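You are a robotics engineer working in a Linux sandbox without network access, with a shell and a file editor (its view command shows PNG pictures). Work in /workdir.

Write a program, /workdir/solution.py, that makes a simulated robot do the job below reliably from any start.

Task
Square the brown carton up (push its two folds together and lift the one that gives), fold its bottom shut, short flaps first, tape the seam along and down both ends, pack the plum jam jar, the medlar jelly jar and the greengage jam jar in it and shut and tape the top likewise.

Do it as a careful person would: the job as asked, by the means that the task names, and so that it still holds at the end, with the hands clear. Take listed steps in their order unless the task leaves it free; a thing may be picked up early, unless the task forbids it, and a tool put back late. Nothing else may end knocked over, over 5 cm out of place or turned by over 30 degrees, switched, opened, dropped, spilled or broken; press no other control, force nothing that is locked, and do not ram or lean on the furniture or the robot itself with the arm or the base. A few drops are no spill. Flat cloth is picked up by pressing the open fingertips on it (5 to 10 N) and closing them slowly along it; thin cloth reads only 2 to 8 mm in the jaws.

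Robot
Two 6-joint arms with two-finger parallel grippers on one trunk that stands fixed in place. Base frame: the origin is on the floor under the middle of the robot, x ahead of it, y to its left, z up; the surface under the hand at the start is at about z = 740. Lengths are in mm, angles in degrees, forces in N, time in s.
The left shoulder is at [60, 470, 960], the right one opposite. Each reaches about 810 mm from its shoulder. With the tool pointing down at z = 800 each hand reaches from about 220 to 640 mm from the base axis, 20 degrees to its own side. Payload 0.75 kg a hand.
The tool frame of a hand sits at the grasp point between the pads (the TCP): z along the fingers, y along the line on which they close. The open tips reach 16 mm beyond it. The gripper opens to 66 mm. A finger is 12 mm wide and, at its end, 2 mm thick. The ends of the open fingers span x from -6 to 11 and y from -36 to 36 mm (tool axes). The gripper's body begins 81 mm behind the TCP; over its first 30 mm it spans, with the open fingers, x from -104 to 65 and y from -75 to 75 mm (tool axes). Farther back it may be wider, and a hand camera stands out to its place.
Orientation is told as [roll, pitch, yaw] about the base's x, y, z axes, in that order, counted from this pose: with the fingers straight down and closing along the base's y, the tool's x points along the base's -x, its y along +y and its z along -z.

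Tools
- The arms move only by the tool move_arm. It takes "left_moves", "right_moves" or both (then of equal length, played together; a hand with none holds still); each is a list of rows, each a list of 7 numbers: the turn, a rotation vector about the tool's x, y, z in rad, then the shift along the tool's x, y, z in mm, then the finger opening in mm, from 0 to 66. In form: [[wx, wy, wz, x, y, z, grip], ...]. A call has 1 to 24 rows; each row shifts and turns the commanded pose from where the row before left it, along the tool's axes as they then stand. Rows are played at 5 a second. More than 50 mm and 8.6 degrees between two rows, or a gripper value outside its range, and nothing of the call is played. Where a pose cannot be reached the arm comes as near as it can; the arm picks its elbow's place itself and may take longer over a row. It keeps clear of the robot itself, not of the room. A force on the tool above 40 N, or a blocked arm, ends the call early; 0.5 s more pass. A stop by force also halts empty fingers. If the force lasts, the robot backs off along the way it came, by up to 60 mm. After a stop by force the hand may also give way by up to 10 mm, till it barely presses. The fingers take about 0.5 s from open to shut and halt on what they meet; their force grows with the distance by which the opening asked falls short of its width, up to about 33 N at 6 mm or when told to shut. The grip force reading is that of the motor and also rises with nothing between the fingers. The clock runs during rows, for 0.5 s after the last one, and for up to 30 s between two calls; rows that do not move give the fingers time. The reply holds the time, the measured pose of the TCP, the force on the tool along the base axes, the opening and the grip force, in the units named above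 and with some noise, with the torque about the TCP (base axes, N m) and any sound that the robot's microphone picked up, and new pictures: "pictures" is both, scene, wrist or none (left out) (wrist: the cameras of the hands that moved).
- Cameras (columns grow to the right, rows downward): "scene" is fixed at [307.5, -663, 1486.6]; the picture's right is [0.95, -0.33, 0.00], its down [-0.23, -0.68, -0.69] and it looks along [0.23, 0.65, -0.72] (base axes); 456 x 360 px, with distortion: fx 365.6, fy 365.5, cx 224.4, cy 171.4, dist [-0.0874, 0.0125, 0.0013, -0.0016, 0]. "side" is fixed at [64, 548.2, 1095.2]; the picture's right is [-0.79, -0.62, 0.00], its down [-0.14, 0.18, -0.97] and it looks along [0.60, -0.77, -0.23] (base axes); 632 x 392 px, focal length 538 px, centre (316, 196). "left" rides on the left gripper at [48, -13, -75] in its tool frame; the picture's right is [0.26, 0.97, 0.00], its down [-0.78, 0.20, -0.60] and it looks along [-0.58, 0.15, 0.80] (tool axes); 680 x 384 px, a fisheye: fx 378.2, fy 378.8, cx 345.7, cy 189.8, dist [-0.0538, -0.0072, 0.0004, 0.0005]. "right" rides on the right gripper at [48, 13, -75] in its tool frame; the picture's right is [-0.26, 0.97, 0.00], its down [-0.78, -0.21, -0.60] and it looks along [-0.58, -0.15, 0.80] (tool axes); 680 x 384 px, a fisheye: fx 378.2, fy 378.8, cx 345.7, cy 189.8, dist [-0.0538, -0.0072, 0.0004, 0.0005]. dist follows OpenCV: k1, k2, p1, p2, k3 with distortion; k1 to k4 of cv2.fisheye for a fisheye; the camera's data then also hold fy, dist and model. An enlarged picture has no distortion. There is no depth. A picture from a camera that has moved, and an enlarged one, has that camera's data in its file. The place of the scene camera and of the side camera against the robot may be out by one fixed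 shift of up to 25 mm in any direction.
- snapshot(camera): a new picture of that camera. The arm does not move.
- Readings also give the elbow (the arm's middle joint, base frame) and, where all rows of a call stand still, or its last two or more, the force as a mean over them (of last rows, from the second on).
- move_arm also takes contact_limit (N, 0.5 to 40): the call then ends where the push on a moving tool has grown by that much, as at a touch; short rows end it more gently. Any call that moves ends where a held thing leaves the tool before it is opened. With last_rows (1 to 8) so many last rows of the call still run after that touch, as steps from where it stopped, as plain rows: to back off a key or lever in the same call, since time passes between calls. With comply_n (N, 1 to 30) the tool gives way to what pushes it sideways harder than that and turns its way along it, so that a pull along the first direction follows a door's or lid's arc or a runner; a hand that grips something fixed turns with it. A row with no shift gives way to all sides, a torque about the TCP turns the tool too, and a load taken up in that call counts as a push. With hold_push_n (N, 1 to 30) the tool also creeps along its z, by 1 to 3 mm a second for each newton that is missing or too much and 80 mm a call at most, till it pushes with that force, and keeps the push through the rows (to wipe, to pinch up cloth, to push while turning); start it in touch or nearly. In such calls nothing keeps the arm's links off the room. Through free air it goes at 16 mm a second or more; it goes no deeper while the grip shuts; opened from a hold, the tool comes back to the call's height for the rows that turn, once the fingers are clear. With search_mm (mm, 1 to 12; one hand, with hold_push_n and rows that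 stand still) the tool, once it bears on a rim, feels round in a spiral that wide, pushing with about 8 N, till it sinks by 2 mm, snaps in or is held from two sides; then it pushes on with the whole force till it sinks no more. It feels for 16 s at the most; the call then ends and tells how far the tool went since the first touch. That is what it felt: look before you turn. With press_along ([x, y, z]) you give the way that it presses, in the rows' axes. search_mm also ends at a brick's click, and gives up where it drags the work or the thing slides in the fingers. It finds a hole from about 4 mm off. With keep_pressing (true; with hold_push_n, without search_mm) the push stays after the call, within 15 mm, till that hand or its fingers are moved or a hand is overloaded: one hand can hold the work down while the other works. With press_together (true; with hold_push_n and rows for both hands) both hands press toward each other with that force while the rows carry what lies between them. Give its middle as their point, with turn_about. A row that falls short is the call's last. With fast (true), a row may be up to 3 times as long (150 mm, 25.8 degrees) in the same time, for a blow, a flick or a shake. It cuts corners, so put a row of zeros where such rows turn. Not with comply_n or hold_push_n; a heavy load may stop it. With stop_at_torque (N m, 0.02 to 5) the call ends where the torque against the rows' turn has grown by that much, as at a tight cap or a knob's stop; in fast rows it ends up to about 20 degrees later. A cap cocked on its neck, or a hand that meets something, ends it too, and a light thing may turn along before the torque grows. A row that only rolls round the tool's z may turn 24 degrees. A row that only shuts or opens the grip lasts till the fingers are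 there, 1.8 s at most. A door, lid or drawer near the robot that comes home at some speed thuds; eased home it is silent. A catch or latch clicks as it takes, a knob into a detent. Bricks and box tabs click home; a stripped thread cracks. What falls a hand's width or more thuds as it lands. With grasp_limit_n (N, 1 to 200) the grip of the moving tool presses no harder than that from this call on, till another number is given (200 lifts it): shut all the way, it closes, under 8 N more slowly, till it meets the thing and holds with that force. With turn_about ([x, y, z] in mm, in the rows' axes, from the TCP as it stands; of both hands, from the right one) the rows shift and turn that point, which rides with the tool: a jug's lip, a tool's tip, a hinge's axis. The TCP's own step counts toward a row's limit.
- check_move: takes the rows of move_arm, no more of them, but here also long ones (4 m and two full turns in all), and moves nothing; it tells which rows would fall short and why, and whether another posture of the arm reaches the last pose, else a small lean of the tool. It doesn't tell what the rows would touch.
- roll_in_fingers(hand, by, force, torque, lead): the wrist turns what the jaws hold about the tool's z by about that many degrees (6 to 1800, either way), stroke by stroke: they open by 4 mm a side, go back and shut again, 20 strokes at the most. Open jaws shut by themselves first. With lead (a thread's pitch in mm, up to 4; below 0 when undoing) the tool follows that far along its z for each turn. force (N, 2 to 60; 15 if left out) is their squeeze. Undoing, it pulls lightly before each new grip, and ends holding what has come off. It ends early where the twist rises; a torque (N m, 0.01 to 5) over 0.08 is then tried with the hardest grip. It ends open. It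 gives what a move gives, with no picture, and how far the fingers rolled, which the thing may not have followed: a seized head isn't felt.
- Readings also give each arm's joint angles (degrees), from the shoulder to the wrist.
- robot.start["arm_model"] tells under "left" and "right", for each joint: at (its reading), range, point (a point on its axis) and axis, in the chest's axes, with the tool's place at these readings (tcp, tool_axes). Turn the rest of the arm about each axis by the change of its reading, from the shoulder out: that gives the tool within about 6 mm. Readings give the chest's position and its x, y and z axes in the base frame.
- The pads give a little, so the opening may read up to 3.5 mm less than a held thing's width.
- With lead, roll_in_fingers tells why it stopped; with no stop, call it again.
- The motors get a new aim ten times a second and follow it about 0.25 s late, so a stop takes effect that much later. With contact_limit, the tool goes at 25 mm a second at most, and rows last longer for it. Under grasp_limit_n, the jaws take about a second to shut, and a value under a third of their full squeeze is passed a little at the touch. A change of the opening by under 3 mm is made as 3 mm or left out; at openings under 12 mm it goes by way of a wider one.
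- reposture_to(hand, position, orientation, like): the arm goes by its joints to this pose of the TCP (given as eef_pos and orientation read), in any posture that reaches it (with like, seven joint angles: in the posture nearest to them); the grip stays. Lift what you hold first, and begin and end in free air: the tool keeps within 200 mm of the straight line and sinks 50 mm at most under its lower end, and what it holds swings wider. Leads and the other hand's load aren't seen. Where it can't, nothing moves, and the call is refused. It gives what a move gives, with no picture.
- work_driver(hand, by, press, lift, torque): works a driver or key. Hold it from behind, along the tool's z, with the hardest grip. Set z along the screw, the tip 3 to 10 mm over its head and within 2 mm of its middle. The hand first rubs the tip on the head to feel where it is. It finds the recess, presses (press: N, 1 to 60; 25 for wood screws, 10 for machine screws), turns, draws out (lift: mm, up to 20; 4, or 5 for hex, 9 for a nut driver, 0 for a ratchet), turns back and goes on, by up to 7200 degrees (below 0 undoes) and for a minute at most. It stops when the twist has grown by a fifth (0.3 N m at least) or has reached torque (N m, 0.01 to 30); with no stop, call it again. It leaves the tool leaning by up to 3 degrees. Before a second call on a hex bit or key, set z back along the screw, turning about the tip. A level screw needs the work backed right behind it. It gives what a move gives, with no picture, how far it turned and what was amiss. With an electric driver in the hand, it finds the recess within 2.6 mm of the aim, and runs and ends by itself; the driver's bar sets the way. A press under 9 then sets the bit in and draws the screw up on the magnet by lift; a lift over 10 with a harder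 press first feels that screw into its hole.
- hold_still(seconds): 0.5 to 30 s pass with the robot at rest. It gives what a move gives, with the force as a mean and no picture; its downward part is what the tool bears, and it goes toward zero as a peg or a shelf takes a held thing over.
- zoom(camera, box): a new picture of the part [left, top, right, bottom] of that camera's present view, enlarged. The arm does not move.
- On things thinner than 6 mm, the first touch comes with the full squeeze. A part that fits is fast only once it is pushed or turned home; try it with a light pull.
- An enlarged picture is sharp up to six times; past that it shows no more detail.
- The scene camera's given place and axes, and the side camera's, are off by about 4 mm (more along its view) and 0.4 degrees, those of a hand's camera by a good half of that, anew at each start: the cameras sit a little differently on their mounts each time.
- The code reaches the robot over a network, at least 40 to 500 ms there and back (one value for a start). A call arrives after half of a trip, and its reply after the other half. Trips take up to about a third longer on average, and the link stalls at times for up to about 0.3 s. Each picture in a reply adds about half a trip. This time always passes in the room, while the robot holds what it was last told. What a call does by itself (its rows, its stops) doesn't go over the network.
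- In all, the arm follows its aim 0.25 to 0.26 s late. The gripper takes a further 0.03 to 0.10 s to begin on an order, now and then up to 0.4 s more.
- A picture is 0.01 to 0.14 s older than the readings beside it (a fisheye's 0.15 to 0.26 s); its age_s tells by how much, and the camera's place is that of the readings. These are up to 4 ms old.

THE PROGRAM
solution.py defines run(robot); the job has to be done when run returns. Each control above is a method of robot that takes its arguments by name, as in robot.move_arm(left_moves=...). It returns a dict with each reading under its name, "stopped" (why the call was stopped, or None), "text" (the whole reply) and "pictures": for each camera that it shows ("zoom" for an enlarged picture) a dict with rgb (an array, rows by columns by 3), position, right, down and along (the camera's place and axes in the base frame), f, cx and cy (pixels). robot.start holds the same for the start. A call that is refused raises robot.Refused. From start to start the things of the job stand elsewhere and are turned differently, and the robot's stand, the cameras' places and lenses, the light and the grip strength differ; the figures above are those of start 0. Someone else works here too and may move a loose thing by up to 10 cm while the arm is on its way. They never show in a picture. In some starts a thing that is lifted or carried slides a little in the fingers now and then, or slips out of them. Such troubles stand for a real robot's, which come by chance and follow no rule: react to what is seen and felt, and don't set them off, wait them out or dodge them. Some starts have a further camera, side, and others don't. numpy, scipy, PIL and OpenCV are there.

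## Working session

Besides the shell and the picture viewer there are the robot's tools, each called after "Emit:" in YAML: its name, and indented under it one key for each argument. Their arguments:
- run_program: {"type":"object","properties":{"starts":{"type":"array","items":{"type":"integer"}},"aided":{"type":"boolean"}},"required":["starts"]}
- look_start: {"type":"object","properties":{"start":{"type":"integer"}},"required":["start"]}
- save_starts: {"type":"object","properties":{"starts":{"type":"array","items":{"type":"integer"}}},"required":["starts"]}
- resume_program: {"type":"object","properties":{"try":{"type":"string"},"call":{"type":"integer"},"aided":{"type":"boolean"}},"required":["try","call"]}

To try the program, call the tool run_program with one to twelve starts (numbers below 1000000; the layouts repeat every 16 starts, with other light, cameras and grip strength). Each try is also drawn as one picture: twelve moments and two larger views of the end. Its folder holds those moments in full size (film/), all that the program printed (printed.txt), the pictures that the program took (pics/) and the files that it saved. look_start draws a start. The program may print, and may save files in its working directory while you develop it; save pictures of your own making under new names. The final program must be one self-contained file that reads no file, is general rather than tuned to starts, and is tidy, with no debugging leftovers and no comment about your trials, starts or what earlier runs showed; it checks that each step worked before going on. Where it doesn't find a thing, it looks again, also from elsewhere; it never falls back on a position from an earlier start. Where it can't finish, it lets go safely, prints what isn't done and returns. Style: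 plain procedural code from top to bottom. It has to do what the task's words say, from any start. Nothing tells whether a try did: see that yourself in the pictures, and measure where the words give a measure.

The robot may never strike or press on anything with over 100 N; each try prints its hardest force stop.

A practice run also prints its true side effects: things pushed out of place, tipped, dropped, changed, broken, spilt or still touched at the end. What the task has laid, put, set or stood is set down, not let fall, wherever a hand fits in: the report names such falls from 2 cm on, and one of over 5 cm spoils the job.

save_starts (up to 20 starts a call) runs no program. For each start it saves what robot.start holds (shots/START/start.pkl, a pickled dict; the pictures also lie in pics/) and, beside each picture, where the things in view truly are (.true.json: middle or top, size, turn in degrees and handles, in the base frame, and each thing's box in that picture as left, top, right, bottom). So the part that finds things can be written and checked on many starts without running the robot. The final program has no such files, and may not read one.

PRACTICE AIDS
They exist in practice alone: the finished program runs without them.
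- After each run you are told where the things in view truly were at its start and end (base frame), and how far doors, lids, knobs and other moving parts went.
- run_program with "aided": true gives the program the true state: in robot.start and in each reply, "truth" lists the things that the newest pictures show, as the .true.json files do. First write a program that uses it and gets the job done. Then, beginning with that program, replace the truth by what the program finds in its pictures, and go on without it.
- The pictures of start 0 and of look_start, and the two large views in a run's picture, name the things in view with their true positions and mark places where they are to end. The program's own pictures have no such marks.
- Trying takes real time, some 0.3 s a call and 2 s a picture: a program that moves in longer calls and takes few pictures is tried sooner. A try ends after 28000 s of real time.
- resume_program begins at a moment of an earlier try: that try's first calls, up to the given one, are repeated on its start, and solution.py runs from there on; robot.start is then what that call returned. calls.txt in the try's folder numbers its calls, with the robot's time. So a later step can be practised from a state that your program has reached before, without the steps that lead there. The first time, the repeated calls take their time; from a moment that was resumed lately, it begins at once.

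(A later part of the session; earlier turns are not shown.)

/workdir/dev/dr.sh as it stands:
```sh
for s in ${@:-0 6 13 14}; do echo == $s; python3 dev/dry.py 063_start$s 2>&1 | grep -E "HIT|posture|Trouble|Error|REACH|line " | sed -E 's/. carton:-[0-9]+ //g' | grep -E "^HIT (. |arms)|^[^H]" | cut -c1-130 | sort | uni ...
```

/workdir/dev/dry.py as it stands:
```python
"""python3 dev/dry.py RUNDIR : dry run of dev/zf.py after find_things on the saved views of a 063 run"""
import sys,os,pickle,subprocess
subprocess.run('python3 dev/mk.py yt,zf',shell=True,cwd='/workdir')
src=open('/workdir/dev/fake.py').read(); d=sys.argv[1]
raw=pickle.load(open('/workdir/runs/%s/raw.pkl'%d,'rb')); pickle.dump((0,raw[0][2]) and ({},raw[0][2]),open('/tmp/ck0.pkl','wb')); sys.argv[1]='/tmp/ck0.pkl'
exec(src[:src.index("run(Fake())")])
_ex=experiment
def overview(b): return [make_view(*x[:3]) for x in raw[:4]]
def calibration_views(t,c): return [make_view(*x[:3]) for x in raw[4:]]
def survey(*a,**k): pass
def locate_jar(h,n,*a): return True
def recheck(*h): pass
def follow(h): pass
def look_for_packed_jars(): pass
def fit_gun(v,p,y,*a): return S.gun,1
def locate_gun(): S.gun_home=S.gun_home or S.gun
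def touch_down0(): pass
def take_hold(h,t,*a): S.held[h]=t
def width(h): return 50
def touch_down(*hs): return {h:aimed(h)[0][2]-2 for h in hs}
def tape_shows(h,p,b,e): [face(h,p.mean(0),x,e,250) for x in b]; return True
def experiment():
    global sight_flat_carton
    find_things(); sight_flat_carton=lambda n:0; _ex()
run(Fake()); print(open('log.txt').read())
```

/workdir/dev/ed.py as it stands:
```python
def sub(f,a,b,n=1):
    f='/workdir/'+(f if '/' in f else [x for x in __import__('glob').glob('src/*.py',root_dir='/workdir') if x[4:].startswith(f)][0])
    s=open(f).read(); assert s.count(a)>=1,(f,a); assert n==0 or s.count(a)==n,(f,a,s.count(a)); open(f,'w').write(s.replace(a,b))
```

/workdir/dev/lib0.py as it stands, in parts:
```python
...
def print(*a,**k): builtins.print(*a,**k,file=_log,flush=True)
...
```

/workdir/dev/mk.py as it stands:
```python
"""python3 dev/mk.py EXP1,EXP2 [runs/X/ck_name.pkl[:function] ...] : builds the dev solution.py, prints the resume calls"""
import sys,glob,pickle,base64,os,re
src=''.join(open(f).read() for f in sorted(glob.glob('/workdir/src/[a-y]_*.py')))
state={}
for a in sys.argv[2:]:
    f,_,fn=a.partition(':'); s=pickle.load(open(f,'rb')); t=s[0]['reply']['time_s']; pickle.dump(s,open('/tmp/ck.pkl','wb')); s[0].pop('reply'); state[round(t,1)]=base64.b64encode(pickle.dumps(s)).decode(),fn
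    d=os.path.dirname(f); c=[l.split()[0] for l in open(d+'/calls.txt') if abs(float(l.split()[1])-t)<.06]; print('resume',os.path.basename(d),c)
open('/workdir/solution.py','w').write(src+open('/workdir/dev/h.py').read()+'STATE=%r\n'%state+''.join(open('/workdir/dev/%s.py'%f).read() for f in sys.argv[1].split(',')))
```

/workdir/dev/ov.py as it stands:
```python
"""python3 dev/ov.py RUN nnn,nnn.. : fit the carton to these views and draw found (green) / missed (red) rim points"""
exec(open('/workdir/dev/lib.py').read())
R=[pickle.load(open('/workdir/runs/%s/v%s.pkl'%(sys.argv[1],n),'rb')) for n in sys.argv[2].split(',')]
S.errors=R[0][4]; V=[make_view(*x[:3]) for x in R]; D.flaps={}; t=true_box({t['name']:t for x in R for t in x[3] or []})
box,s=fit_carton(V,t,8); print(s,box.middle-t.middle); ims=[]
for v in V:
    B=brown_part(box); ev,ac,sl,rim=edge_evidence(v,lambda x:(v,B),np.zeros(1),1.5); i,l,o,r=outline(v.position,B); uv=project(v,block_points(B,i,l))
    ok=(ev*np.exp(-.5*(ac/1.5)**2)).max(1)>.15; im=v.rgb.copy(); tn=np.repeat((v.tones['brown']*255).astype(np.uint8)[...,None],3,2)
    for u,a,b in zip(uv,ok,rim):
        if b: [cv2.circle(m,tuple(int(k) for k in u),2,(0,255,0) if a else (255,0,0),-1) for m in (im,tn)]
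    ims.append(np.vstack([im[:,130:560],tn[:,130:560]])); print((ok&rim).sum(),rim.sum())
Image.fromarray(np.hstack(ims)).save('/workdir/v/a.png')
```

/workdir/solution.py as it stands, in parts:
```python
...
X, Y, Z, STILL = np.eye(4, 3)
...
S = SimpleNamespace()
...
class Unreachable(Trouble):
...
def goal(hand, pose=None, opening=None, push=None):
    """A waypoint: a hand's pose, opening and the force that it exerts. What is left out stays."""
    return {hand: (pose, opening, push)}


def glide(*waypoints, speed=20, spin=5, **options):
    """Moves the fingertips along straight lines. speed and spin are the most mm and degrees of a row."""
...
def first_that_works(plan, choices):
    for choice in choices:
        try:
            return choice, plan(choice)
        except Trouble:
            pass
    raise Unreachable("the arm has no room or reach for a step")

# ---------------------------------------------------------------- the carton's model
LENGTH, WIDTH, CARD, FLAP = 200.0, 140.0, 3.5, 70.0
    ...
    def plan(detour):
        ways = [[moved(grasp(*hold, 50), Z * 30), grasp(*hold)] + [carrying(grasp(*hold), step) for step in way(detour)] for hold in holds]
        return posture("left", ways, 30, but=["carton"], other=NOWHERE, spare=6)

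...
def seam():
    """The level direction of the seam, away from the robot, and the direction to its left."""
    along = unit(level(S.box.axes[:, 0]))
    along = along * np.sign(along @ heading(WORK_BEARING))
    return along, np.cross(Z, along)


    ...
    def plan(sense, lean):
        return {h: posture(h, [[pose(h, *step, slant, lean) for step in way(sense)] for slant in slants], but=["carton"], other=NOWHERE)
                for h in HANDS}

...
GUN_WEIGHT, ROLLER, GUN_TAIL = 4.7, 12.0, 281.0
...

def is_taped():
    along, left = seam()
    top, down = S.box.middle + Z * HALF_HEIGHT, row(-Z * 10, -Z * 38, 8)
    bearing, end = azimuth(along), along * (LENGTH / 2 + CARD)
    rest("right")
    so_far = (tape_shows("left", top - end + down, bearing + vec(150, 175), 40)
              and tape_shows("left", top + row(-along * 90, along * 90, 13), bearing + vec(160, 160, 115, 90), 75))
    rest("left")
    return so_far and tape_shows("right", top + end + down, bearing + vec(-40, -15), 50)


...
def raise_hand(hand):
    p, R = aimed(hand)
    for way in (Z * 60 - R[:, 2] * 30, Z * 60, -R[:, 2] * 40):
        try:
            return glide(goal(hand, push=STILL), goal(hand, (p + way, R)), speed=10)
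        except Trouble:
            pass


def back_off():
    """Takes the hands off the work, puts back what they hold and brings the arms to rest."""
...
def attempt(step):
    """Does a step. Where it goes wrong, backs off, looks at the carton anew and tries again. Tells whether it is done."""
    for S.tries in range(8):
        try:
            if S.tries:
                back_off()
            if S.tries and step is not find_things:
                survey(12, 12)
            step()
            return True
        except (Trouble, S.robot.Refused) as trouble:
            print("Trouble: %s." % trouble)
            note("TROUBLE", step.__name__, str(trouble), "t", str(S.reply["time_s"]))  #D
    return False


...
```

```bash
cd /workdir; cut -c1-190 runs/081_start23/log.txt; cat src/g_jars.py
```

```text
posture left 23 2 (21 44 120 -62 -72 -4.7)
recheck carry_box 0.97 1.4
carried C (362 -107 790) yaw 153 up (-0 0 57) sq 89 lb:90 bb:90 fb:90 rb:90 bt:4 L (-1 -2 4) (-3 17 9) 66 R (-0 -1 1) (-6 -9 6) 66
survey 0.99 C (360 -110 788) yaw 153 up (0 -0 57) sq 90 fb:90 bb:90 lb:90 rb:90 bt:4
  is C (362 -107 790) yaw 153 up (-0 0 57) sq 89 lb:90 bb:90 fb:90 rb:90 bt:4
spread C (365 -102 792) yaw 153 up (1 2 57) sq 89 lb:90 bb:90 fb:90 rb:90 bt:-6 L (4 4 -5) (9 -3 -2) 0 R (2 -1 -1) (3 -1 3) 0
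survey 0.99 C (363 -106 787) yaw 153 up (0 -0 57) sq 89 fb:90 bb:90 lb:90 rb:90
  is C (365 -103 790) yaw 153 up (-0 0 57) sq 89 lb:90 bb:90 fb:90 rb:90
recheck fold_short_flaps 0.83 1.4
short held C (367 -100 790) yaw 152 up (0 0 57) sq 89 lb:90 bb:90 fb:90 rb:90 lt:106 rt:104 L (0 -1 -0) (1 0 4) 0 R (-2 2 -0) (-7 -1 4) 0
wedged C (373 -101 790) yaw 152 up (-0 -0 57) sq 89 lb:90 bb:90 fb:90 rb:90 lt:86 ft:-5 rt:99 L (-0 0 -7) (1 -7 -2) 0 R (1 0 0) (2 2 5) 48
follow 1 (6.4 3.2 -0.02) (-0.13 0.12 -1.3)
  is C (373 -101 790) yaw 152 up (-0 -0 57) sq 89 lb:90 bb:90 fb:90 rb:90 lt:87 ft:-5 rt:100
left long C (366 -109 790) yaw 154 up (-0 0 57) sq 89 lb:90 bb:90 fb:90 rb:90 bt:90 lt:91 rt:103 L (-9 -5 -1) (0 5 6) 66 R (-4 -4 -5) (-2 -2 3) 49
follow 0.97 (-5.6 -8.5 0.47) (-0.22 0.07 1.5)
  is C (366 -109 790) yaw 154 up (0 0 57) sq 89 lb:90 bb:90 fb:90 rb:90 bt:90 lt:90 rt:90
right long C (372 -104 790) yaw 154 up (-0 0 57) sq 89 lb:90 bb:90 fb:90 rb:90 bt:90 lt:90 ft:90 rt:90 L (-1 -0 -1) (0 -2 4) 66 R (1 2 3) (3 3 15) 0
survey 1 C (369 -107 788) yaw 154 up (0 0 57) sq 89 fb:90 bb:90 lb:90 rb:90 ft:50 bt:52 lt:89 rt:87
  is C (372 -104 790) yaw 154 up (-0 -0 57) sq 89 lb:90 bb:90 fb:90 rb:90 bt:52 lt:87 ft:50 rt:87
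CK shut t 2771.7


# ---------------------------------------------------------------- the jars

PARKING = [vec(x, y, TABLE) for x, y in ((590, 400), (500, 400), (545, 315), (500, 490), (590, 490), (630, 310), (410, 480))]
HANDOVER = [vec(x, y, TABLE) for x, y in ((440, 60), (360, 100), (520, 60), (330, 20), (450, 150), (520, 170))]
SWEEP = ((480, 330, 180), (560, 100, 130), (300, 220, 60), (600, 520, 200), (320, 480, 0), (480, -120, 120))

# A jar's place in the carton (along the seam, to its left), the hand camera's bearing from the seam and the tool's lean.
SLOTS = ((-20, 38, 290, 15), (27, 0, 120, 10), (-20, -38, 70, 20))

# How the tool may lean from the axis of a jar that stands, and of one that has tipped over.
LEANS = {True: (15, 25, 35, 45, 55), False: (55, 45, 65, 80, 95, 110, 125, 135)}


def jar_at(place, yaw=None):
    """The pose of the foot of a jar that stands at a place, or lies there with its lid toward yaw."""
    if yaw is None:
        return level(place) + Z * TABLE, np.eye(3)
    return level(place) + Z * (TABLE + JAR_RADIUS) - heading(yaw) * JAR_HEIGHT / 2, tool_axes(heading(yaw), Z)


def jar_middle(jar):
    return jar[0] + jar[1] @ Z * JAR_HEIGHT / 2


def upright(jar):
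    return bool(jar[1][2, 2] > .5)


def put_jar(name, jar):
    S.jars[name], S.things[name] = jar, [(jar_middle(jar), jar[1], vec(JAR_RADIUS, JAR_RADIUS, JAR_HEIGHT / 2))]


def find_jar(views, name, target, lying):
    """The jar's pose, if the views show it standing or lying as asked near a place."""
    marks, yaws = (lying_jar_marks(name), range(0, 360, 15)) if lying else (jar_marks(name), [0])
    place, yaw, score = search(views, marks, target, min(130 + 40 * len(views), 300), yaws, 3)

    def jar(x):
        return jar_at(place + vec(*x[:2], 0), yaw + x[2] if lying else None)

    x, _, share = fit_outline(views, lambda view, x: (view, solids(jar(x), JAR_PARTS)), vec(8, 8, 12), (16, 10, 6, 4, 2.5, 1.5))
    note(name, jar_middle(jar(x)), lying and yaw + x[2], score, share)  #D
    return jar(x) if score > .5 and share > (.85 if lying else .7) else None


def lid_way(hand, jar):
    """The direction of a lying jar's lid. Of its two ends, only that is chequered."""
    middle, (up, across, axis) = jar_middle(jar), jar[1].T
    near = axis * np.sign(axis @ (SHOULDER[hand] - middle))
    face(hand, middle, azimuth(near), 48, 270)
    view = look(hand)
    disc = np.vstack([ring(STILL, radius, 2 * radius) for radius in (5, 10, 15)]) @ np.array([up, across, axis])
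    light = sample(view.light, project(view, middle + near * JAR_HEIGHT / 2 + disc))
    note("   checks", np.abs(np.diff(light)).mean())  #D
    return near if np.abs(np.diff(light)).mean() > .05 else -near


def locate_jar(hand, name, bearings=(None, 180, 120, 240)):
    """Finds a jar anew, from where the hand stands, from farther off or all over the table. Tells whether it is about where it was."""
    views, before = [], S.jars[name]
    for target, bearing in [(jar_middle(before), bearing) for bearing in bearings] + [(vec(x, y, TABLE), b) for x, y, b in SWEEP]:
        if bearing:
            with suppress(Unreachable):
                face(hand, target, bearing, 68, 380)
        views.append(look(hand))
        jar = find_jar(views, name, target, False) or (len(views) > upright(before) and find_jar(views, name, target, True))
        if jar:
            same = norm(jar_middle(jar) - jar_middle(before)) < 25 and abs(jar[1][:, 2] @ before[1][:, 2]) > .9
            put_jar(name, jar)
            if not upright(jar):
                lid = before[1][:, 2] if same else lid_way(hand, jar)
                put_jar(name, jar_at(jar_middle(jar), azimuth(jar[1][:, 2] * (jar[1][:, 2] @ lid))))
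            return same
    raise Trouble("the %s is not to be seen" % name)


def jar_pose(jar, spin, lean):
    """The pose that holds a jar by its lid, or by its body where the tool leans far from its axis toward the camera."""
    axes = jar[1] @ turn(Z * spin)
    return jar[0] + axes @ (Z * 52 - vec(7, 0, 17) * ramp(lean, 20, 45)), axes @ turn(Y * lean) @ tool_axes(-Z, X)


def over(pose, height, aside=0):
    """A pose raised without moving the fingers sideways, and drawn aside so that the camera sees the place."""
    x, y, z = pose[1].T
    return moved(pose, unit(Z - y * y[2]) * height + (unit(level(x)) - 2 * level(z)) * aside)


def jar_posture(hand, name, jar, lean, height, aside, opening):
    """The spin about a jar's axis at which a hand comes down best on it, and its joint angles at a height over it."""
    poses = {spin: jar_pose(jar, spin, lean) for spin in range(0, 360, 15)}
    spins = [spin for spin, pose in poses.items() if block_gap(carried(hand_balls(hand, 66), pose), FIXED) > 4]
    ways = [[over(poses[spin], *step) for step in ((height, aside), (height,), (-3,))] for spin in spins]
    number, q = posture(hand, ways, opening, but=[name], least=2, spare=6)
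    return spins[number], q


def plan_pick(hand, name, leans):
    jar = S.jars[name]
    return first_that_works(lambda lean: jar_posture(hand, name, jar, lean, 70, 30, 66), leans or LEANS[upright(jar)])


def pick_jar(hand, name, leans=None):
    """Takes a jar and lifts it off the table, at the first of the leans that the arm can. Returns that."""
    for _ in range(3):
        lean, (spin, q) = plan_pick(hand, name, leans)
        travel(hand, q, 66)
        settle(hand)
        stayed = locate_jar(hand, name)
        pose = jar_pose(S.jars[name], spin, lean)
        if stayed and min(joints_for(hand, over(pose, z), flip_of(q))[1] for z in (0, 45)) > 3:
            break
    else:
        raise Trouble("the %s does not stay in reach" % name)
    if norm(S.aim[hand] - q) > 1:
        travel(hand, q, 66)
    go(hand, over(pose, 45), over(pose, 22))
    settle(hand)
    go(hand, pose, speed=8)
    settle(hand)
    if norm(lag(hand)) > 7:
        raise Trouble("the fingers do not go down round the %s" % name)
    take_hold(hand, "jar")
    del S.things[name]
    foot, axes = S.jars[name]
    S.taken, S.weight[hand] = (name, spin, lean), 1.5
    S.load[hand] = np.array([[*(foot + axes @ Z * z - pose[0]) @ pose[1], 28] for z in (24, 40)])
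    go(hand, moved(pose, Z * 25), speed=8)
    return lean


def set_jar_down(hand, jar, spin):
    name, _, lean = S.taken
    pose = jar_pose(jar, spin, lean)
    travel(hand, posture(hand, [[moved(pose, Z * 25), pose]], 48)[1], pace=.6)
    settle(hand)
    go(hand, moved(pose, -Z * 3), speed=4)
    let_go(hand, 66)
    put_jar(name, jar)
    go(hand, over(pose, 50))


def move_jar(hand, name, spots):
    """Takes a jar to a free spot. One that cannot be stood up from its hold is laid there with its lid toward the left arm."""
    rest(OTHER[hand])
    lean = pick_jar(hand, name)
    others = [block for blocks in S.things.values() for block in blocks]
    spots = [foot for foot in spots if block_gap(np.r_[foot + Z * 30, JAR_RADIUS][None], others) > 28]
    places = [jar_at(foot, None if lean < 70 else azimuth(SHOULDER["left"] - foot) + swing) for swing in (0, 60, -60) for foot in spots]
    jar, (spin, _) = first_that_works(lambda jar: jar_posture(hand, name, jar, lean, 25, 0, 48), places)
    set_jar_down(hand, jar, spin)


def park_jars():
    """Stands the jars that are not yet packed aside, where the left hand reaches them."""
    def distance(name):
        return norm(level(S.jars[name][0] - SHOULDER["left"]))

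    def parked(name):
        x, y, _ = S.jars[name][0]
        return upright(S.jars[name]) and y > 295 and x + y > 780 and distance(name) < 610

    loose = [name for name in JARS if name not in S.packed]
    for name in loose * bool(S.tries):
        locate_jar("left", name, (180, 120, 240))
    for _ in range(12):
        astray = sorted((name for name in loose if not parked(name)), key=distance)
        if not astray:
            return rest(*HANDS)
        choices = [(hand, name) for hand in HANDS for name in astray if hand == "right" or distance(name) < 720]
        hand, name = first_that_works(lambda choice: plan_pick(*choice, None), choices)[0]
        move_jar(hand, name, S.parking if hand == "left" else HANDOVER)
        rest("right")
    raise Trouble("the jars do not stay aside")


def pack_jar(name, slot):
    along, left = seam()
    s, w, bearing, lean = slot
    floor = level(S.box.middle) + Z * (TABLE + 2 * CARD)
    pose = jar_pose((floor + along * s + left * w, np.eye(3)), azimuth(along) + bearing, lean)
    inward = (floor - pose[0]) * vec(.3, .3, 0)
    pick_jar("left", name, [lean])
    back = turn(np.cross(Z, unit(level(SHOULDER["left"] - floor))) * 10)
    way = [(pose[0] + inward + Z * 178, back @ pose[1]), moved(pose, inward + Z * 95), moved(pose, Z * 72), pose]
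    travel("left", posture("left", [way], 48, but=["carton"])[1], pace=.6)
    settle("left")
    recheck("right")
    go("left", *way[1:3], speed=10)
    settle("left")
    go("left", moved(pose, Z * 10), speed=6)
    settle("left")
    go("left", moved(pose, -Z * 2), speed=3)
    truth("in", ("scene",), ["left"])  #D
    let_go("left", 58)
    S.packed.append(name)
    go("left", *way[2::-1], speed=12)


def look_for_packed_jars():
    """Lists the jars whose lids show in the carton from above."""
    views = []
    for bearing in (60, 150):
        face("left", S.box.middle, bearing, 85, 330)
        views.append(look("left"))
        found = {name: search(views, packed_jar_marks(name), S.box.middle, 110, step=3) for name in JARS}
        note("inside", found)  #D
        seen = [name for name, (place, _, score) in found.items()
                if score > .55 and (np.abs((place - level(S.box.middle)) @ S.box.axes) < vec(LENGTH / 2, 50, WIDTH / 2)).all()]
        if set(seen) >= set(S.packed):
            break
    S.packed = seen
    for name in seen:
        S.things.pop(name, None)


def pack_jars():
    stand_at(PACK_PLACE, PACK_BEARING, 1)
    if S.tries:
        look_for_packed_jars()
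    park_jars()
    face("right", S.box.middle, -100, 45, 470)
    for name, slot in zip(JARS, SLOTS):
        if name not in S.packed:
            pack_jar(name, slot)
    look_for_packed_jars()
    if len(S.packed) < len(JARS):
        raise Trouble("not all jars are in the carton")
    survey(8, 10)
```

```bash
cd /workdir
cat src/a_base.py src/d_start.py src/d_up.py
```

```text
"""Sets up the brown carton, tapes its bottom, packs the three jars and tapes its top.

Lengths are in mm and angles in degrees. A pose is (p, R): the point midway between the
fingertips and the tool's axes as columns, both in the room as the calibrated arms see it.
"""
from contextlib import suppress
from types import SimpleNamespace

import cv2
import numpy as np
from scipy.optimize import least_squares
from scipy.spatial import ConvexHull
from scipy.spatial.transform import Rotation

X, Y, Z, STILL = np.eye(4, 3)
HANDS = ("left", "right")
OTHER = {"left": "right", "right": "left"}
SIDE = {"left": 1, "right": -1}
TABLE = 740.0

# What the program knows as it goes: the robot, its last reply, the calibration, the things.
S = SimpleNamespace()


class Trouble(Exception):
    """A step did not work."""


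class Unreachable(Trouble):
    """No choice for a step leaves the arm room and reach."""


# ---------------------------------------------------------------- geometry

CROSS = np.cross(np.eye(3), np.eye(3)[:, None]).reshape(3, 9)


def vec(*values):
    return np.array(values, float)


def norm(v):
    return np.sqrt(np.square(v).sum(-1))


def unit(v):
    return v / norm(v)[..., None]


def level(v):
    return v * vec(1, 1, 0)


def sin(a):
    return np.sin(np.radians(a))


def cos(a):
    return np.cos(np.radians(a))


def azimuth(v):
    return np.degrees(np.arctan2(v[1], v[0]))


def wrap(a, period=360):
    return (a + period / 2) % period - period / 2


def turn(w):
    """The rotation matrices of rotation vectors in degrees."""
    angle = norm(w)[..., None, None] + 1e-12
    K = (w @ CROSS).reshape(w.shape[:-1] + (3, 3)) / angle
    return np.eye(3) + sin(angle) * K + (1 - cos(angle)) * K @ K


def turn_of(R):
    return Rotation.from_matrix(R).as_rotvec(degrees=True)


def heading(a):
    return vec(cos(a), sin(a), 0)


def tool_axes(z, x):
    """The tool's axes with the fingers along z and the camera as nearly toward x as can be."""
    z = unit(z)
    x = unit(x - z * (x @ z))
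    return np.column_stack([x, np.cross(z, x), z])


def leaning(toward, tilt, camera):
    """The tool's axes, leaning by tilt from upright so that the hand lies toward a level direction."""
    return tool_axes(-toward * sin(tilt) - Z * cos(tilt), camera)


def moved(pose, shift):
    return pose[0] + shift, pose[1]


def between(a, b, share):
    return a[0] + (b[0] - a[0]) * share, turn(turn_of(b[1] @ a[1].T) * share) @ a[1]


def block_distance(points, block):
    """Signed distances of points from a block, given as (middle, axes, half sizes)."""
    middle, axes, half = block
    d = np.abs((points - middle) @ axes) - half
    return norm(np.maximum(d, 0)) + np.minimum(d.max(-1), 0)


# ---------------------------------------------------------------- the arms' model

SHOULDER = {"left": vec(60, 470, 960), "right": vec(60, -470, 960)}
UPPER_ARM, FOREARM, WRIST_TO_TCP, TCP_TO_TIP = vec(60, 0, 300), 300.0, 199.8, vec(2.5, 0, 16)
JOINT_LOW, JOINT_HIGH = vec(-175, -104, 20, -175, -105, -175), vec(175, 70, 178, 175, 126, 175)
TOOL_DOWN = np.diag([-1., 1., -1.])
DECK = (vec(-110, 0, 803), np.eye(3), vec(300, 700, 30))

# Balls (x, y, z from the tips in tool axes, radius) that fill a finger and the rest of the hand.
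FINGER_BALLS = np.array([(3, 1, -3, 3), (-3, 1, -3, 3), (0, 4, -14, 7), (8, 8, -30, 8), (-8, 8, -30, 8),
                         (15, 12, -48, 10), (-15, 12, -48, 10), (16, 15, -70, 13), (-16, 15, -70, 13)], float)
HAND_BALLS = np.array([(-2, y, -106, 23) for y in (-55, -20, 20, 55)] + [
    (-89, -8, -133, 27), (-89, 8, -133, 27), (-47, 0, -128, 20), (-2, 0, -146, 36), (-2, 0, -186, 34),
    (-2, 0, -216, 36), (52, 13, -94, 14), (33, 13, -98, 9)], float)


def links(hand, q):
    """TCP, tool axes, elbow and wrist of an ideal arm at joint angles q, or at each row of them."""
    q1, q2, q3, q4, q5, q6 = np.moveaxis(q, -1, 0)[..., None]
    s = -SIDE[hand]
    R = turn(Z * s * q1)
    elbow = SHOULDER[hand] + R @ turn(Y * q2) @ UPPER_ARM
    R = R @ turn(Y * (q2 + q3 - 90))
    wrist = elbow + R[..., 0] * FOREARM
    R = R @ turn(X * s * q4) @ turn(Y * q5) @ turn(X * s * q6) @ turn(Y * 90)
    return wrist + R[..., 2] * WRIST_TO_TCP, R, elbow, wrist


def ideal_joints(hand, tcp, R, flip):
    """Joint angles of an ideal arm for a pose, and the mm by which it is too short. flip: sign of joint 5."""
    s = -SIDE[hand]
    w = tcp - R[:, 2] * WRIST_TO_TCP - SHOULDER[hand]
    a, b = norm(UPPER_ARM), FOREARM
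    d = np.clip(norm(w), 30, a + b - 1)
    crank = np.degrees(np.arctan2(UPPER_ARM[0], UPPER_ARM[2]))
    q2 = np.degrees(np.arctan2(norm(w[:2]), w[2]) - np.arccos((a * a + d * d - b * b) / (2 * a * d))) - crank
    q3 = 180 - np.degrees(np.arccos((a * a + b * b - d * d) / (2 * a * b))) + crank
    M = (turn(Z * azimuth(w)) @ turn(Y * (q2 + q3 - 90))).T @ R @ turn(Y * -90)
    q5 = flip * np.degrees(np.arccos(np.clip(M[0, 0], -1, 1)))
    q4, q6 = azimuth(flip * vec(-M[2, 0], M[1, 0])), azimuth(flip * vec(M[0, 2], M[0, 1]))
    return vec(s * azimuth(w), q2, q3, s * q4, q5, s * q6), norm(w) - d


def true_pose(hand, q, errors=None):
    """Where the fingertips are at joint readings q.

    An arm's errors are three rows: joint offsets, the shift and turn of its base, those of its camera.
    """
    errors = S.errors[hand] if errors is None else errors
    tcp, R = links(hand, q + errors[0])[:2]
    W = turn(errors[1, 3:])
    return SHOULDER[hand] + (tcp + R @ TCP_TO_TIP - SHOULDER[hand]) @ W.T + errors[1, :3], W @ R


def joints_for(hand, pose, flip):
    """Joint readings that put the fingertips at a pose, and the room left to the nearest limit."""
    errors = S.errors[hand]
    W = turn(errors[1, 3:]).T
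    tcp = SHOULDER[hand] + W @ (pose[0] - pose[1] @ TCP_TO_TIP - errors[1, :3] - SHOULDER[hand])
    q, short = ideal_joints(hand, tcp, W @ pose[1], flip)
    q = q - errors[0]
    return q, min((q - JOINT_LOW).min(), (JOINT_HIGH - q).min(), flip * q[4] - 3) - abs(short)


def flip_of(q):
    return 1 if q[4] >= 0 else -1


def carried(balls, pose):
    """Balls given in tool axes, in the room."""
    centres = balls[:, :3] @ np.swapaxes(pose[1], -1, -2) + pose[0][..., None, :]
    return np.concatenate([centres, np.broadcast_to(balls[:, 3:], centres.shape[:-1] + (1,))], -1)


def hand_balls(hand, opening):
    finger = FINGER_BALLS + vec(0, opening / 2, 0, 0)
    return np.vstack([finger, finger * vec(1, -1, 1, 1), HAND_BALLS * vec(1, -SIDE[hand], 1, 1)])


def arm_balls(hand, q, opening):
    """Balls that fill the fingers, the hand, the arm and what it carries."""
    _, _, elbow, wrist = links(hand, q + S.errors[hand][0])
    arm = [wrist + (elbow - wrist) * t for t in np.linspace(.12, 1, 7)]
    arm = np.stack(arm + [elbow + (SHOULDER[hand] - elbow) * t for t in (.15, .3, .45)], -2)
    pose = true_pose(hand, q)
    return np.concatenate([carried(hand_balls(hand, opening), pose), np.insert(arm, 3, 34, -1),
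                           carried(S.load[hand], pose)], -2)


def ball_gap(a, b):
    return (norm(a[..., None, :3] - b[..., None, :, :3]) - a[..., None, 3] - b[..., None, :, 3]).min((-1, -2))


def block_gap(balls, blocks):
    return np.min([(block_distance(balls[..., :3], b) - balls[..., 3]).min(-1) for b in blocks], 0)



# ---------------------------------------------------------------- finding the things

# Till they are found, low things may lie anywhere, and the leaflet may stand anywhere at the back.
UNSEEN = [(vec(500, 0, TABLE), np.eye(3), vec(500, 900, 75)), (vec(760, -150, TABLE), np.eye(3), vec(250, 500, 270))]
OVERVIEW = {"left": ((430, 0), (430, 300)), "right": ((430, -170), (430, -480))}


def varied_postures(hand, target, count):
    """Joint angles, as unlike one another as can be, at which a hand's camera faces a target."""
    distance = max(380, norm(level(target - SHOULDER[hand])) - 260)
    q, room = map(np.array, zip(*[joints_for(hand, camera_pose(hand, target, heading(bearing), elevation, distance, roll), 1)
                                  for bearing in range(0, 360, 30) for elevation in (45, 60, 80) for roll in range(0, 360, 30)]))
    q = q[(room > 12) & (q[:, 4] > 25) & (np.abs(q[:, 3]) < 110)]
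    q = q[clearance(hand, q, 66, obstacles()) > 35]
    chosen = [q[norm(q - S.aim[hand]).argmin()]]
    while len(chosen) < count:
        chosen.append(q[norm((q[:, None] - chosen) * vec(2, 2, 2, 1.5, 1.5, .6)).min(1).argmax()])
    for k in range(1, count):
        chosen[k:] = sorted(chosen[k:], key=lambda c: np.abs((c - chosen[k - 1]) / PACE).max())
    return chosen


def overview(bearing):
    views = []
    for hand in HANDS:
        for x, y in OVERVIEW[hand]:
            face(hand, vec(x, y, TABLE), 180 - SIDE[hand] * bearing, 72, 420)
            views.append(look(hand))
        rest(hand)
    return views


def calibration_views(target, count):
    views = []
    for hand in HANDS:
        for q in varied_postures(hand, target, count):
            travel(hand, q, 66)
            views.append(look(hand))
        rest(hand)
    return views


def sight_flat_carton(count):
    """Calibrates both arms on the flat carton. Returns the views."""
    views = calibration_views(S.box.middle, count)
    place, yaw, _ = search(views, carton_marks(S.box), S.box.middle, 140, azimuth(S.box.axes[:, 0]) + np.arange(-30, 31, 3), 6)
    before = S.errors
    place, agreeing = calibrate(views, vec(*place[:2], yaw))
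    note("calibrated", place, agreeing, *[S.errors[h][0] for h in HANDS])  #D
    if agreeing < count - 2:
        S.errors = before
        raise Trouble("the views of the flat carton do not agree")
    put_carton(flat_carton(*place))
    return list(map(placed, views))


def slot_light(views, box):
    """How light the flat carton is where the slots between its upper flaps should be, the darker half of it."""
    slots = box.middle + np.array([(-30, s * v, 6) for v in range(60, 115, 6) for s in (1, -1)]) @ box.axes.T
    found = [sample(v.light, project(v, slots))[sample(v.clear, project(v, slots)) > .99] for v in views]
    return np.mean(np.concatenate(found))


def find_things():
    S.things = {"unseen": UNSEEN}
    views = overview((0, 30, -25)[S.tries % 3])
    place, yaw, score = search(views, carton_marks(flat_carton(0, 0, 0)), vec(400, -120, 0), 280, range(-160, 20, 3), 6)
    if score < .3:
        raise Trouble("the carton is not to be seen")
    put_carton(flat_carton(*place[:2], yaw))
    views = sight_flat_carton(6 + S.tries) + list(map(placed, views))
    put_carton(min((flat_carton(*S.box.middle[:2], azimuth(S.box.axes[:, 0]) + t) for t in (0, 180)), key=lambda box: slot_light(views, box)))
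    jars = {name: search(views, jar_marks(name), vec(450, 150, 0), 330) for name in JARS}
    gun = search(views, gun_marks(1), vec(440, -480, 0), 260, range(0, 360, 4))
    leaflet = search(views, LEAFLET_MARKS, vec(650, -150, 0), 240, range(-30, 31, 2), 5)
    note(jars, gun, leaflet)  #D
    if min(found[2] for found in (gun, leaflet, *jars.values())) < .3:
        raise Trouble("a jar, the tape gun or the leaflet is not to be seen")
    del S.things["unseen"]
    for name, found in jars.items():
        put_jar(name, jar_at(found[0]))
    put_gun(gun_at(*gun[0][:2], gun[1]))
    W = turn(Z * leaflet[1])
    axes = W @ tool_axes(LEAFLET_SLOPE, X)
    S.things["leaflet"] = [(leaflet[0] + Z * TABLE + axes @ vec(20, 0, LEAFLET_LENGTH / 2), axes, vec(20, LEAFLET_WIDTH / 2 + 8, LEAFLET_LENGTH / 2))]
    S.back = leaflet[0][0] - LEAFLET_WIDTH / 2 * abs(W[0, 1])
    S.parking = [foot for foot in PARKING if shows(views, "other", ring(foot, 45)).mean() < -.1]


# ---------------------------------------------------------------- setting the carton up

def drag_carton(spots, place, swing):
    """Slides the lying carton to a place and turns it, under the fingertips of the hands that press on its spots."""
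    box = S.box
    steps = [(level(box.middle) + (place - level(box.middle)) * t, swing * t) for t in np.linspace(0, 1, 7)]
    flattened = WIDTH * sin(box.square) * (box.square < 60)
    axes, surface = {}, {hand: TABLE + 10 + WIDTH * sin(box.square) - flattened for hand in spots}

    def pose(hand, tool, middle, angle, height=0):
        return middle + turn(Z * angle) @ spots[hand] + Z * (surface[hand] + height), tool

    def all_at(step, height=0, force=0):
        ease = ramp(min(norm(level(step[0] + spots[hand] - SHOULDER[hand])) for hand in spots), 200, 380)  # A folded arm is stiff.
        return {hand: (pose(hand, axes[hand], *step, height), 30, -Z * force * ease) for hand in spots}

    rest(OTHER[next(iter(spots))])
    for hand in spots:
        outward = unit(level(SHOULDER[hand] - box.middle))
        choices = [leaning(outward, 9, heading(camera * -SIDE[hand])) for camera in range(0, 181, 30)]
        ways = [[pose(hand, tool, *steps[0], flattened + 55)] + [pose(hand, tool, *step) for step in steps[::2]] for tool in choices]
        number, q = posture(hand, ways, 30, but=["carton"], spare=4)
        axes[hand] = choices[number]
        travel(hand, q, 30)
    glide(all_at(steps[0], flattened + 10))
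    settle(*spots)
    glide(all_at(steps[0], 6), speed=5)
    surface.update(touch_down(*spots))
    force_through(*[all_at(step, 0, 8) for step in steps + steps[-1:] * 2], speed=8)
    truth("dragged")  #D
    slacken(*spots)
    glide(all_at(steps[-1], 5), all_at(steps[-1], flattened + 55))
    put_carton(flat_carton(*place[:2], azimuth(box.axes[:, 0]) + swing))
    S.maybe = lying_shapes()
    survey()


def lying_shapes():
    return [flat_carton(*S.box.middle[:2], azimuth(S.box.axes[:, 0]), square) for square in (90, 70, 45, 20, 2)]


def centre_carton():
    """Brings the lying carton between the arms, with the fold that gives on the right."""
    place = vec(np.clip(S.back - 132, 350, 405), -55, 0)
    for _ in range(9):
        box, swing = S.box, wrap(-90 - azimuth(S.box.axes[:, 0]))
        off = norm((box.middle - place) * vec(1, .5, 0))
        if off < 10 and abs(swing) < 4 or box.square > 15 and off < 55 and abs(swing) < 15:
            return
        if off > 40 or abs(swing) < 4:
            drag_carton({"right": box.axes @ vec(45, 20, 0)}, place, 0)
        else:
            swing = np.clip(swing, -45, 45)
            spot = heading(90 - swing / 2)
            spot = spot * min(125, 1 / np.abs(spot @ box.axes / vec(150, 98, 1)).max())
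            drag_carton({"left": spot, "right": -spot}, place, swing)
    raise Trouble("the flat carton does not slide")


def place_flat_carton():
    survey()
    centre_carton()
    sight_flat_carton(8 + S.tries)


def open_carton(tilt, force):
    """The left fingertips back one fold, while the right ones push the other and lift it till the walls have gone past square."""
    box = S.box
    along, up = unit(level(box.axes[:, 0])), unit(level(box.axes[:, 1]))
    pivot = level(wall_frame(box, "front")[0]) + along * LENGTH / 2 + Z * (TABLE + CARD)
    lifting, first = leaning(along, tilt, along), box.square if box.square > 8 else 2
    raised = {"left": 0, "right": 0}

    def backer(gap, height=0, push=STILL):
        return goal("left", (pivot - along * (LENGTH + 1 + gap) + Z * (raised["left"] + height - 2), backing), 0, push)

    def lifter(angle, gap=0, height=0, push=STILL):
        """At first the tips' upper corners bear on the fold; later their ends lie on the wall's outer edge."""
        edge = CARD * (angle > 90 - tilt)
        spot = pivot + (along * cos(angle) + Z * sin(angle)) * WIDTH + (along * sin(angle) - Z * cos(angle)) * edge
        return goal("right", (spot + lifting[:, 0] * (6 - edge) + along * gap + Z * (raised["right"] + height), lifting), 50, push)

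    def squeeze(angle, share=1.0, down=0):
        push = -(along * cos(angle / 2.4) + Z * sin(angle / 2.4)) * np.interp(angle, (20, 60), (force, 7)) * share
        return lifter(angle, 0, 0, push - Z * down) | backer(0, 0, -level(push) - Z * 5)

    def span():
        return norm(where("right")[0] - where("left")[0])

    def diagonal(angle):
        return norm(X * LENGTH + heading(angle) * WIDTH)

    def withdraw():
        slacken(*HANDS)
        glide({hand: (moved(aimed(hand), Z * 3 - along * SIDE[hand] * 20), None, STILL) for hand in HANDS}, speed=6)
        glide({hand: (moved(aimed(hand), Z * 70), None, None) for hand in HANDS})

    ways = []
    for camera in (up, -up):
        backing = leaning(-along, 49, camera)
        ways.append([backer(30, 70)["left"][0], backer(0)["left"][0]])
    number, q = posture("left", ways, 0, but=["carton"])
    backing = ways[number][0][1]
    travel("left", q, 0)
    way = [step["right"][0] for step in (lifter(first, 25, 60), lifter(first), lifter(70), lifter(138))]
    travel("right", posture("right", [way], 50, but=["carton"], other=NOWHERE)[1], 50)
    recheck(*HANDS)
    glide(backer(8, 14) | lifter(first, 8, 14), speed=10)
    settle(*HANDS)
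    glide(backer(7, 2) | lifter(first, 7, 2 * (first == 2)), speed=4)
    for hand, height in touch_down(*HANDS[:1 + (first == 2)]).items():
        raised[hand] = height - (backer(0) | lifter(first))[hand][0][0][2]
    if max(map(abs, raised.values())) > 7:
        return withdraw()
    down = 4 * (first == 2)
    glide(squeeze(first, .2, down), squeeze(first, 1, down), squeeze(first), speed=3)
    truth("squeezed")  #D
    slack = span() - diagonal(first)
    for angle in [angle for angle in (6, 10, 15, 22, 30, 40, 52, 65, 80, 92, 102, 110) if angle > first]:
        glide(squeeze(angle), speed=5)
        correct("right", vec(7, 3, 3, 4, 6, 4), .7, along * cos(angle) + Z * sin(angle))
        behind = span() - slack - diagonal(angle)
        note(angle, "behind", behind)  #D
        angle in (15, 80, 110) and truth("opening")  #D
        if behind < -20:
            return withdraw()
        if angle == 30 and behind > 6.5:
            slacken("right")
            glide(squeeze(15), squeeze(first), squeeze(first, 0), speed=6)
            return withdraw()
    slacken("right")
    press = -Z * 9 - along * 3
    glide(lifter(114, 0, 0, press), speed=4)
    glide(lifter(122, 0, 0, press) | backer(45, 4), speed=6)
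    glide(backer(170, 130))
    truth("left out")  #D
    glide(lifter(130, 0, 0, press), lifter(139, 0, 0, press * 1.2), lifter(139), speed=4)
    truth("overbent")  #D
    glide(lifter(120), lifter(105), lifter(92, 10, 5), lifter(88, 30, 5), speed=8)
    shift("right", Z * 70 + along * 20)
    put_carton(flat_carton(*(pivot - along * (LENGTH / 2 + 20))[:2], azimuth(along), 90))


def square_up():
    for tilt, force in ((39, 21), (43, 23), (36, 25), (41, 28), (45, 26)):
        if S.box.square > 78:
            return
        centre_carton()
        open_carton(tilt, force)
        S.maybe = lying_shapes()
        survey(20)
    if S.box.square < 78:
        raise Trouble("the carton does not square up")


def upend():
    """Takes the lying carton by a short bottom flap and stands it on its top flaps."""
    box, place = S.box, work_place()
    along, up = unit(level(box.axes[:, 0])), unit(level(box.axes[:, 1]))
    swing, start = wrap(WORK_BEARING - azimuth(along)), level(box.middle)

    def grasp(pitch, height, radius, back=0):
        axes = tool_axes(up * cos(pitch) - Z * sin(pitch), -Z)
        return on_flap(hinge(box, "left", -1), 0, radius, -CARD / 2) + Z * height - axes[:, 2] * back, axes

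    def motion(tip, yaw, lift, detour=0):
        W = turn(Z * swing * yaw) @ turn(-along * tip)
        height = TABLE + (WIDTH / 2 + CARD) * cos(tip) + (48 + FLAP) * sin(tip) + lift
        return start + (place - start) * tip / 90 + Y * detour + Z * height, W

    def carrying(pose, step):
        middle, W = motion(*step)
        return middle + W @ (pose[0] - box.middle), W @ pose[1]

    def way(detour):
        return [(90 * min(1.3 * t, 1), t * t, 25 + 20 * min(2 * t, 1), detour * sin(180 * t)) for t in np.linspace(0, 1, 13)] + [(90, 1, 25)]

    def plan(detour):
        ways = [[moved(grasp(*hold, 50), Z * 30), grasp(*hold)] + [carrying(grasp(*hold), step) for step in way(detour)] for hold in holds]
        return posture("left", ways, 30, but=["carton"], other=NOWHERE, spare=6)

    holds = ((42, 5, 48), (48, 8, 52), (55, 1, 53))
    detour, (number, q) = first_that_works(plan, range(0, 151, 30))
    hold, steps = holds[number], way(detour)
    rest("right")
    travel("left", q, 30)
    recheck("left")
    go("left", moved(grasp(*hold, 36), Z * 8))
    settle("left")
    go("left", grasp(*hold), speed=8)
    settle("left")
    take_hold("left", "carton")
    middle, W = motion(90, 1, 0)
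    stood = carton(middle, W @ box.axes, box.square, box.flaps)
    S.maybe = [stood]
    S.weight["left"], S.load["left"] = .7, np.r_[grasp(*hold)[1].T @ (box.middle - grasp(*hold)[0]), 70][None]
    go("left", *[carrying(grasp(*hold), step) for step in steps], speed=12, spin=4)
    settle("left")
    truth("upended")  #D
    go("left", carrying(grasp(*hold), (90, 1, -2)), speed=3)
    let_go("left", 30)
    go("left", carrying(grasp(*hold, 70), (90, 1, 0)), speed=10)
    put_carton(stood)
    S.maybe = [box]
    survey(15)
```

```bash
cd /workdir && python3 - <<'E'
exec(open('/workdir/dev/ed.py').read())
sub('i_','''    for S.tries in range(8):
        try:
            if S.tries:
                back_off()
            if S.tries and step is not find_things:
''','''    for tries in range(8):
        S.tries = tries
        try:
            if tries:
                back_off()
            if tries and step is not find_things:
''')
sub('i_','''        try:
            return glide(goal(hand, push=STILL), goal(hand, (p + way, R)), speed=10)
        except Trouble:
            pass
''','''        with suppress(Trouble):
            return glide(goal(hand, push=STILL), goal(hand, (p + way, R)), speed=10)
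''')
sub('b_','''        try:
            return choice, plan(choice)
        except Trouble:
            pass
''','''        with suppress(Trouble):
            return choice, plan(choice)
''')
E
cat > dev/final.py <<'E'
"""python3 dev/final.py [OUT] : builds the clean program"""
import glob,re,sys,ast
src=''.join(open(f).read() for f in sorted(glob.glob('/workdir/src/[a-y]_*.py')))
src=''.join(l for l in src.splitlines(True) if not l.rstrip().endswith('#D'))
src=re.sub(r'\n{4,}','\n\n\n',src); src=re.sub(r'\n+# -{20}','\n\n\n# '+'-'*20,src)
open(sys.argv[1] if len(sys.argv)>1 else '/workdir/solution.py','w').write(src)
tree=ast.parse(src); import collections,builtins
loads=collections.Counter(n.id for n in ast.walk(tree) if isinstance(n,ast.Name) and isinstance(n.ctx,ast.Load))
defs={n.name for n in ast.walk(tree) if isinstance(n,(ast.FunctionDef,ast.ClassDef))}|{n.id for n in ast.walk(tree) if isinstance(n,ast.Name) and isinstance(n.ctx,ast.Store)}
args={n.arg for n in ast.walk(tree) if isinstance(n,ast.arg)}|{(a.asname or a.name) for n in ast.walk(tree) if isinstance(n,(ast.Import,ast.ImportFrom)) for a in n.names}|{n.name for n in ast.walk(tree) if isinstance(n,ast.ExceptHandler)}
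print(len(src.splitlines()),'lines; longest',max(map(len,src.splitlines())),'; unused',sorted(d for d in defs if not loads[d]),'; undefined',sorted(set(loads)-defs-args-set(dir(builtins))))
for f in ast.walk(tree):
    if isinstance(f,ast.FunctionDef):
        L={n.id for n in ast.walk(f) if isinstance(n,ast.Name) and isinstance(n.ctx,ast.Load)}
        u={n.id for n in ast.walk(f) if isinstance(n,ast.Name) and isinstance(n.ctx,ast.Store)}|{a.arg for a in f.args.args}
        if u-L-{'_'}: print(f.name,'unused',u-L-{'_'})
E
python3 dev/final.py /tmp/final.py; bash dev/dr.sh 0 6; python3 dev/mk.py yt
```

```text
2290 lines; longest 150 ; unused ['_', 'run'] ; undefined []
wedge_short_flaps unused {'left'}
lay_tape unused {'left'}
is_taped unused {'left'}
== 0
      1 posture left 23 2 (21 44 118 -63 -74 -1.4)
== 6
      1 posture right 25 0 (-9.1 15.1 112 2.4 50 169)
      1 posture right 11.8 0 (-7.8 16.9 89 2.4 71 170)
      1 posture right 11.7 0 (-7.8 16.9 89 2.4 71 170)
      1 posture right 11.3 0 (24 11.4 92 41 44 -61)
      1 HIT r fixed:-2 travel(hand, joints_for(hand, both(steps[0], 30)[hand][0], f
      1 HIT r fixed:-2 glide(both((end, *last)), both((end + Z * 5, *last), 30), sp
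```

```bash
cd /workdir && python3 - <<'E'
exec(open('/workdir/dev/ed.py').read())
sub('f_','''    along, left = seam()
    for tilt, s, height, opening in''','''    along = seam()[0]
    for tilt, s, height, opening in''')
sub('h_','''    along, left = seam()
    wall = LENGTH / 2 + CARD + ROLLER''','''    along, wall = seam()[0], LENGTH / 2 + CARD + ROLLER''')
sub('h_','''def is_taped():
    along, left = seam()
''','''def is_taped():
    along = seam()[0]
''')
E
python3 dev/final.py /tmp/final.py; python3 dev/mk.py yt; cp -r src /tmp/src_082
```

```text
2289 lines; longest 150 ; unused ['_', 'run'] ; undefined []
```

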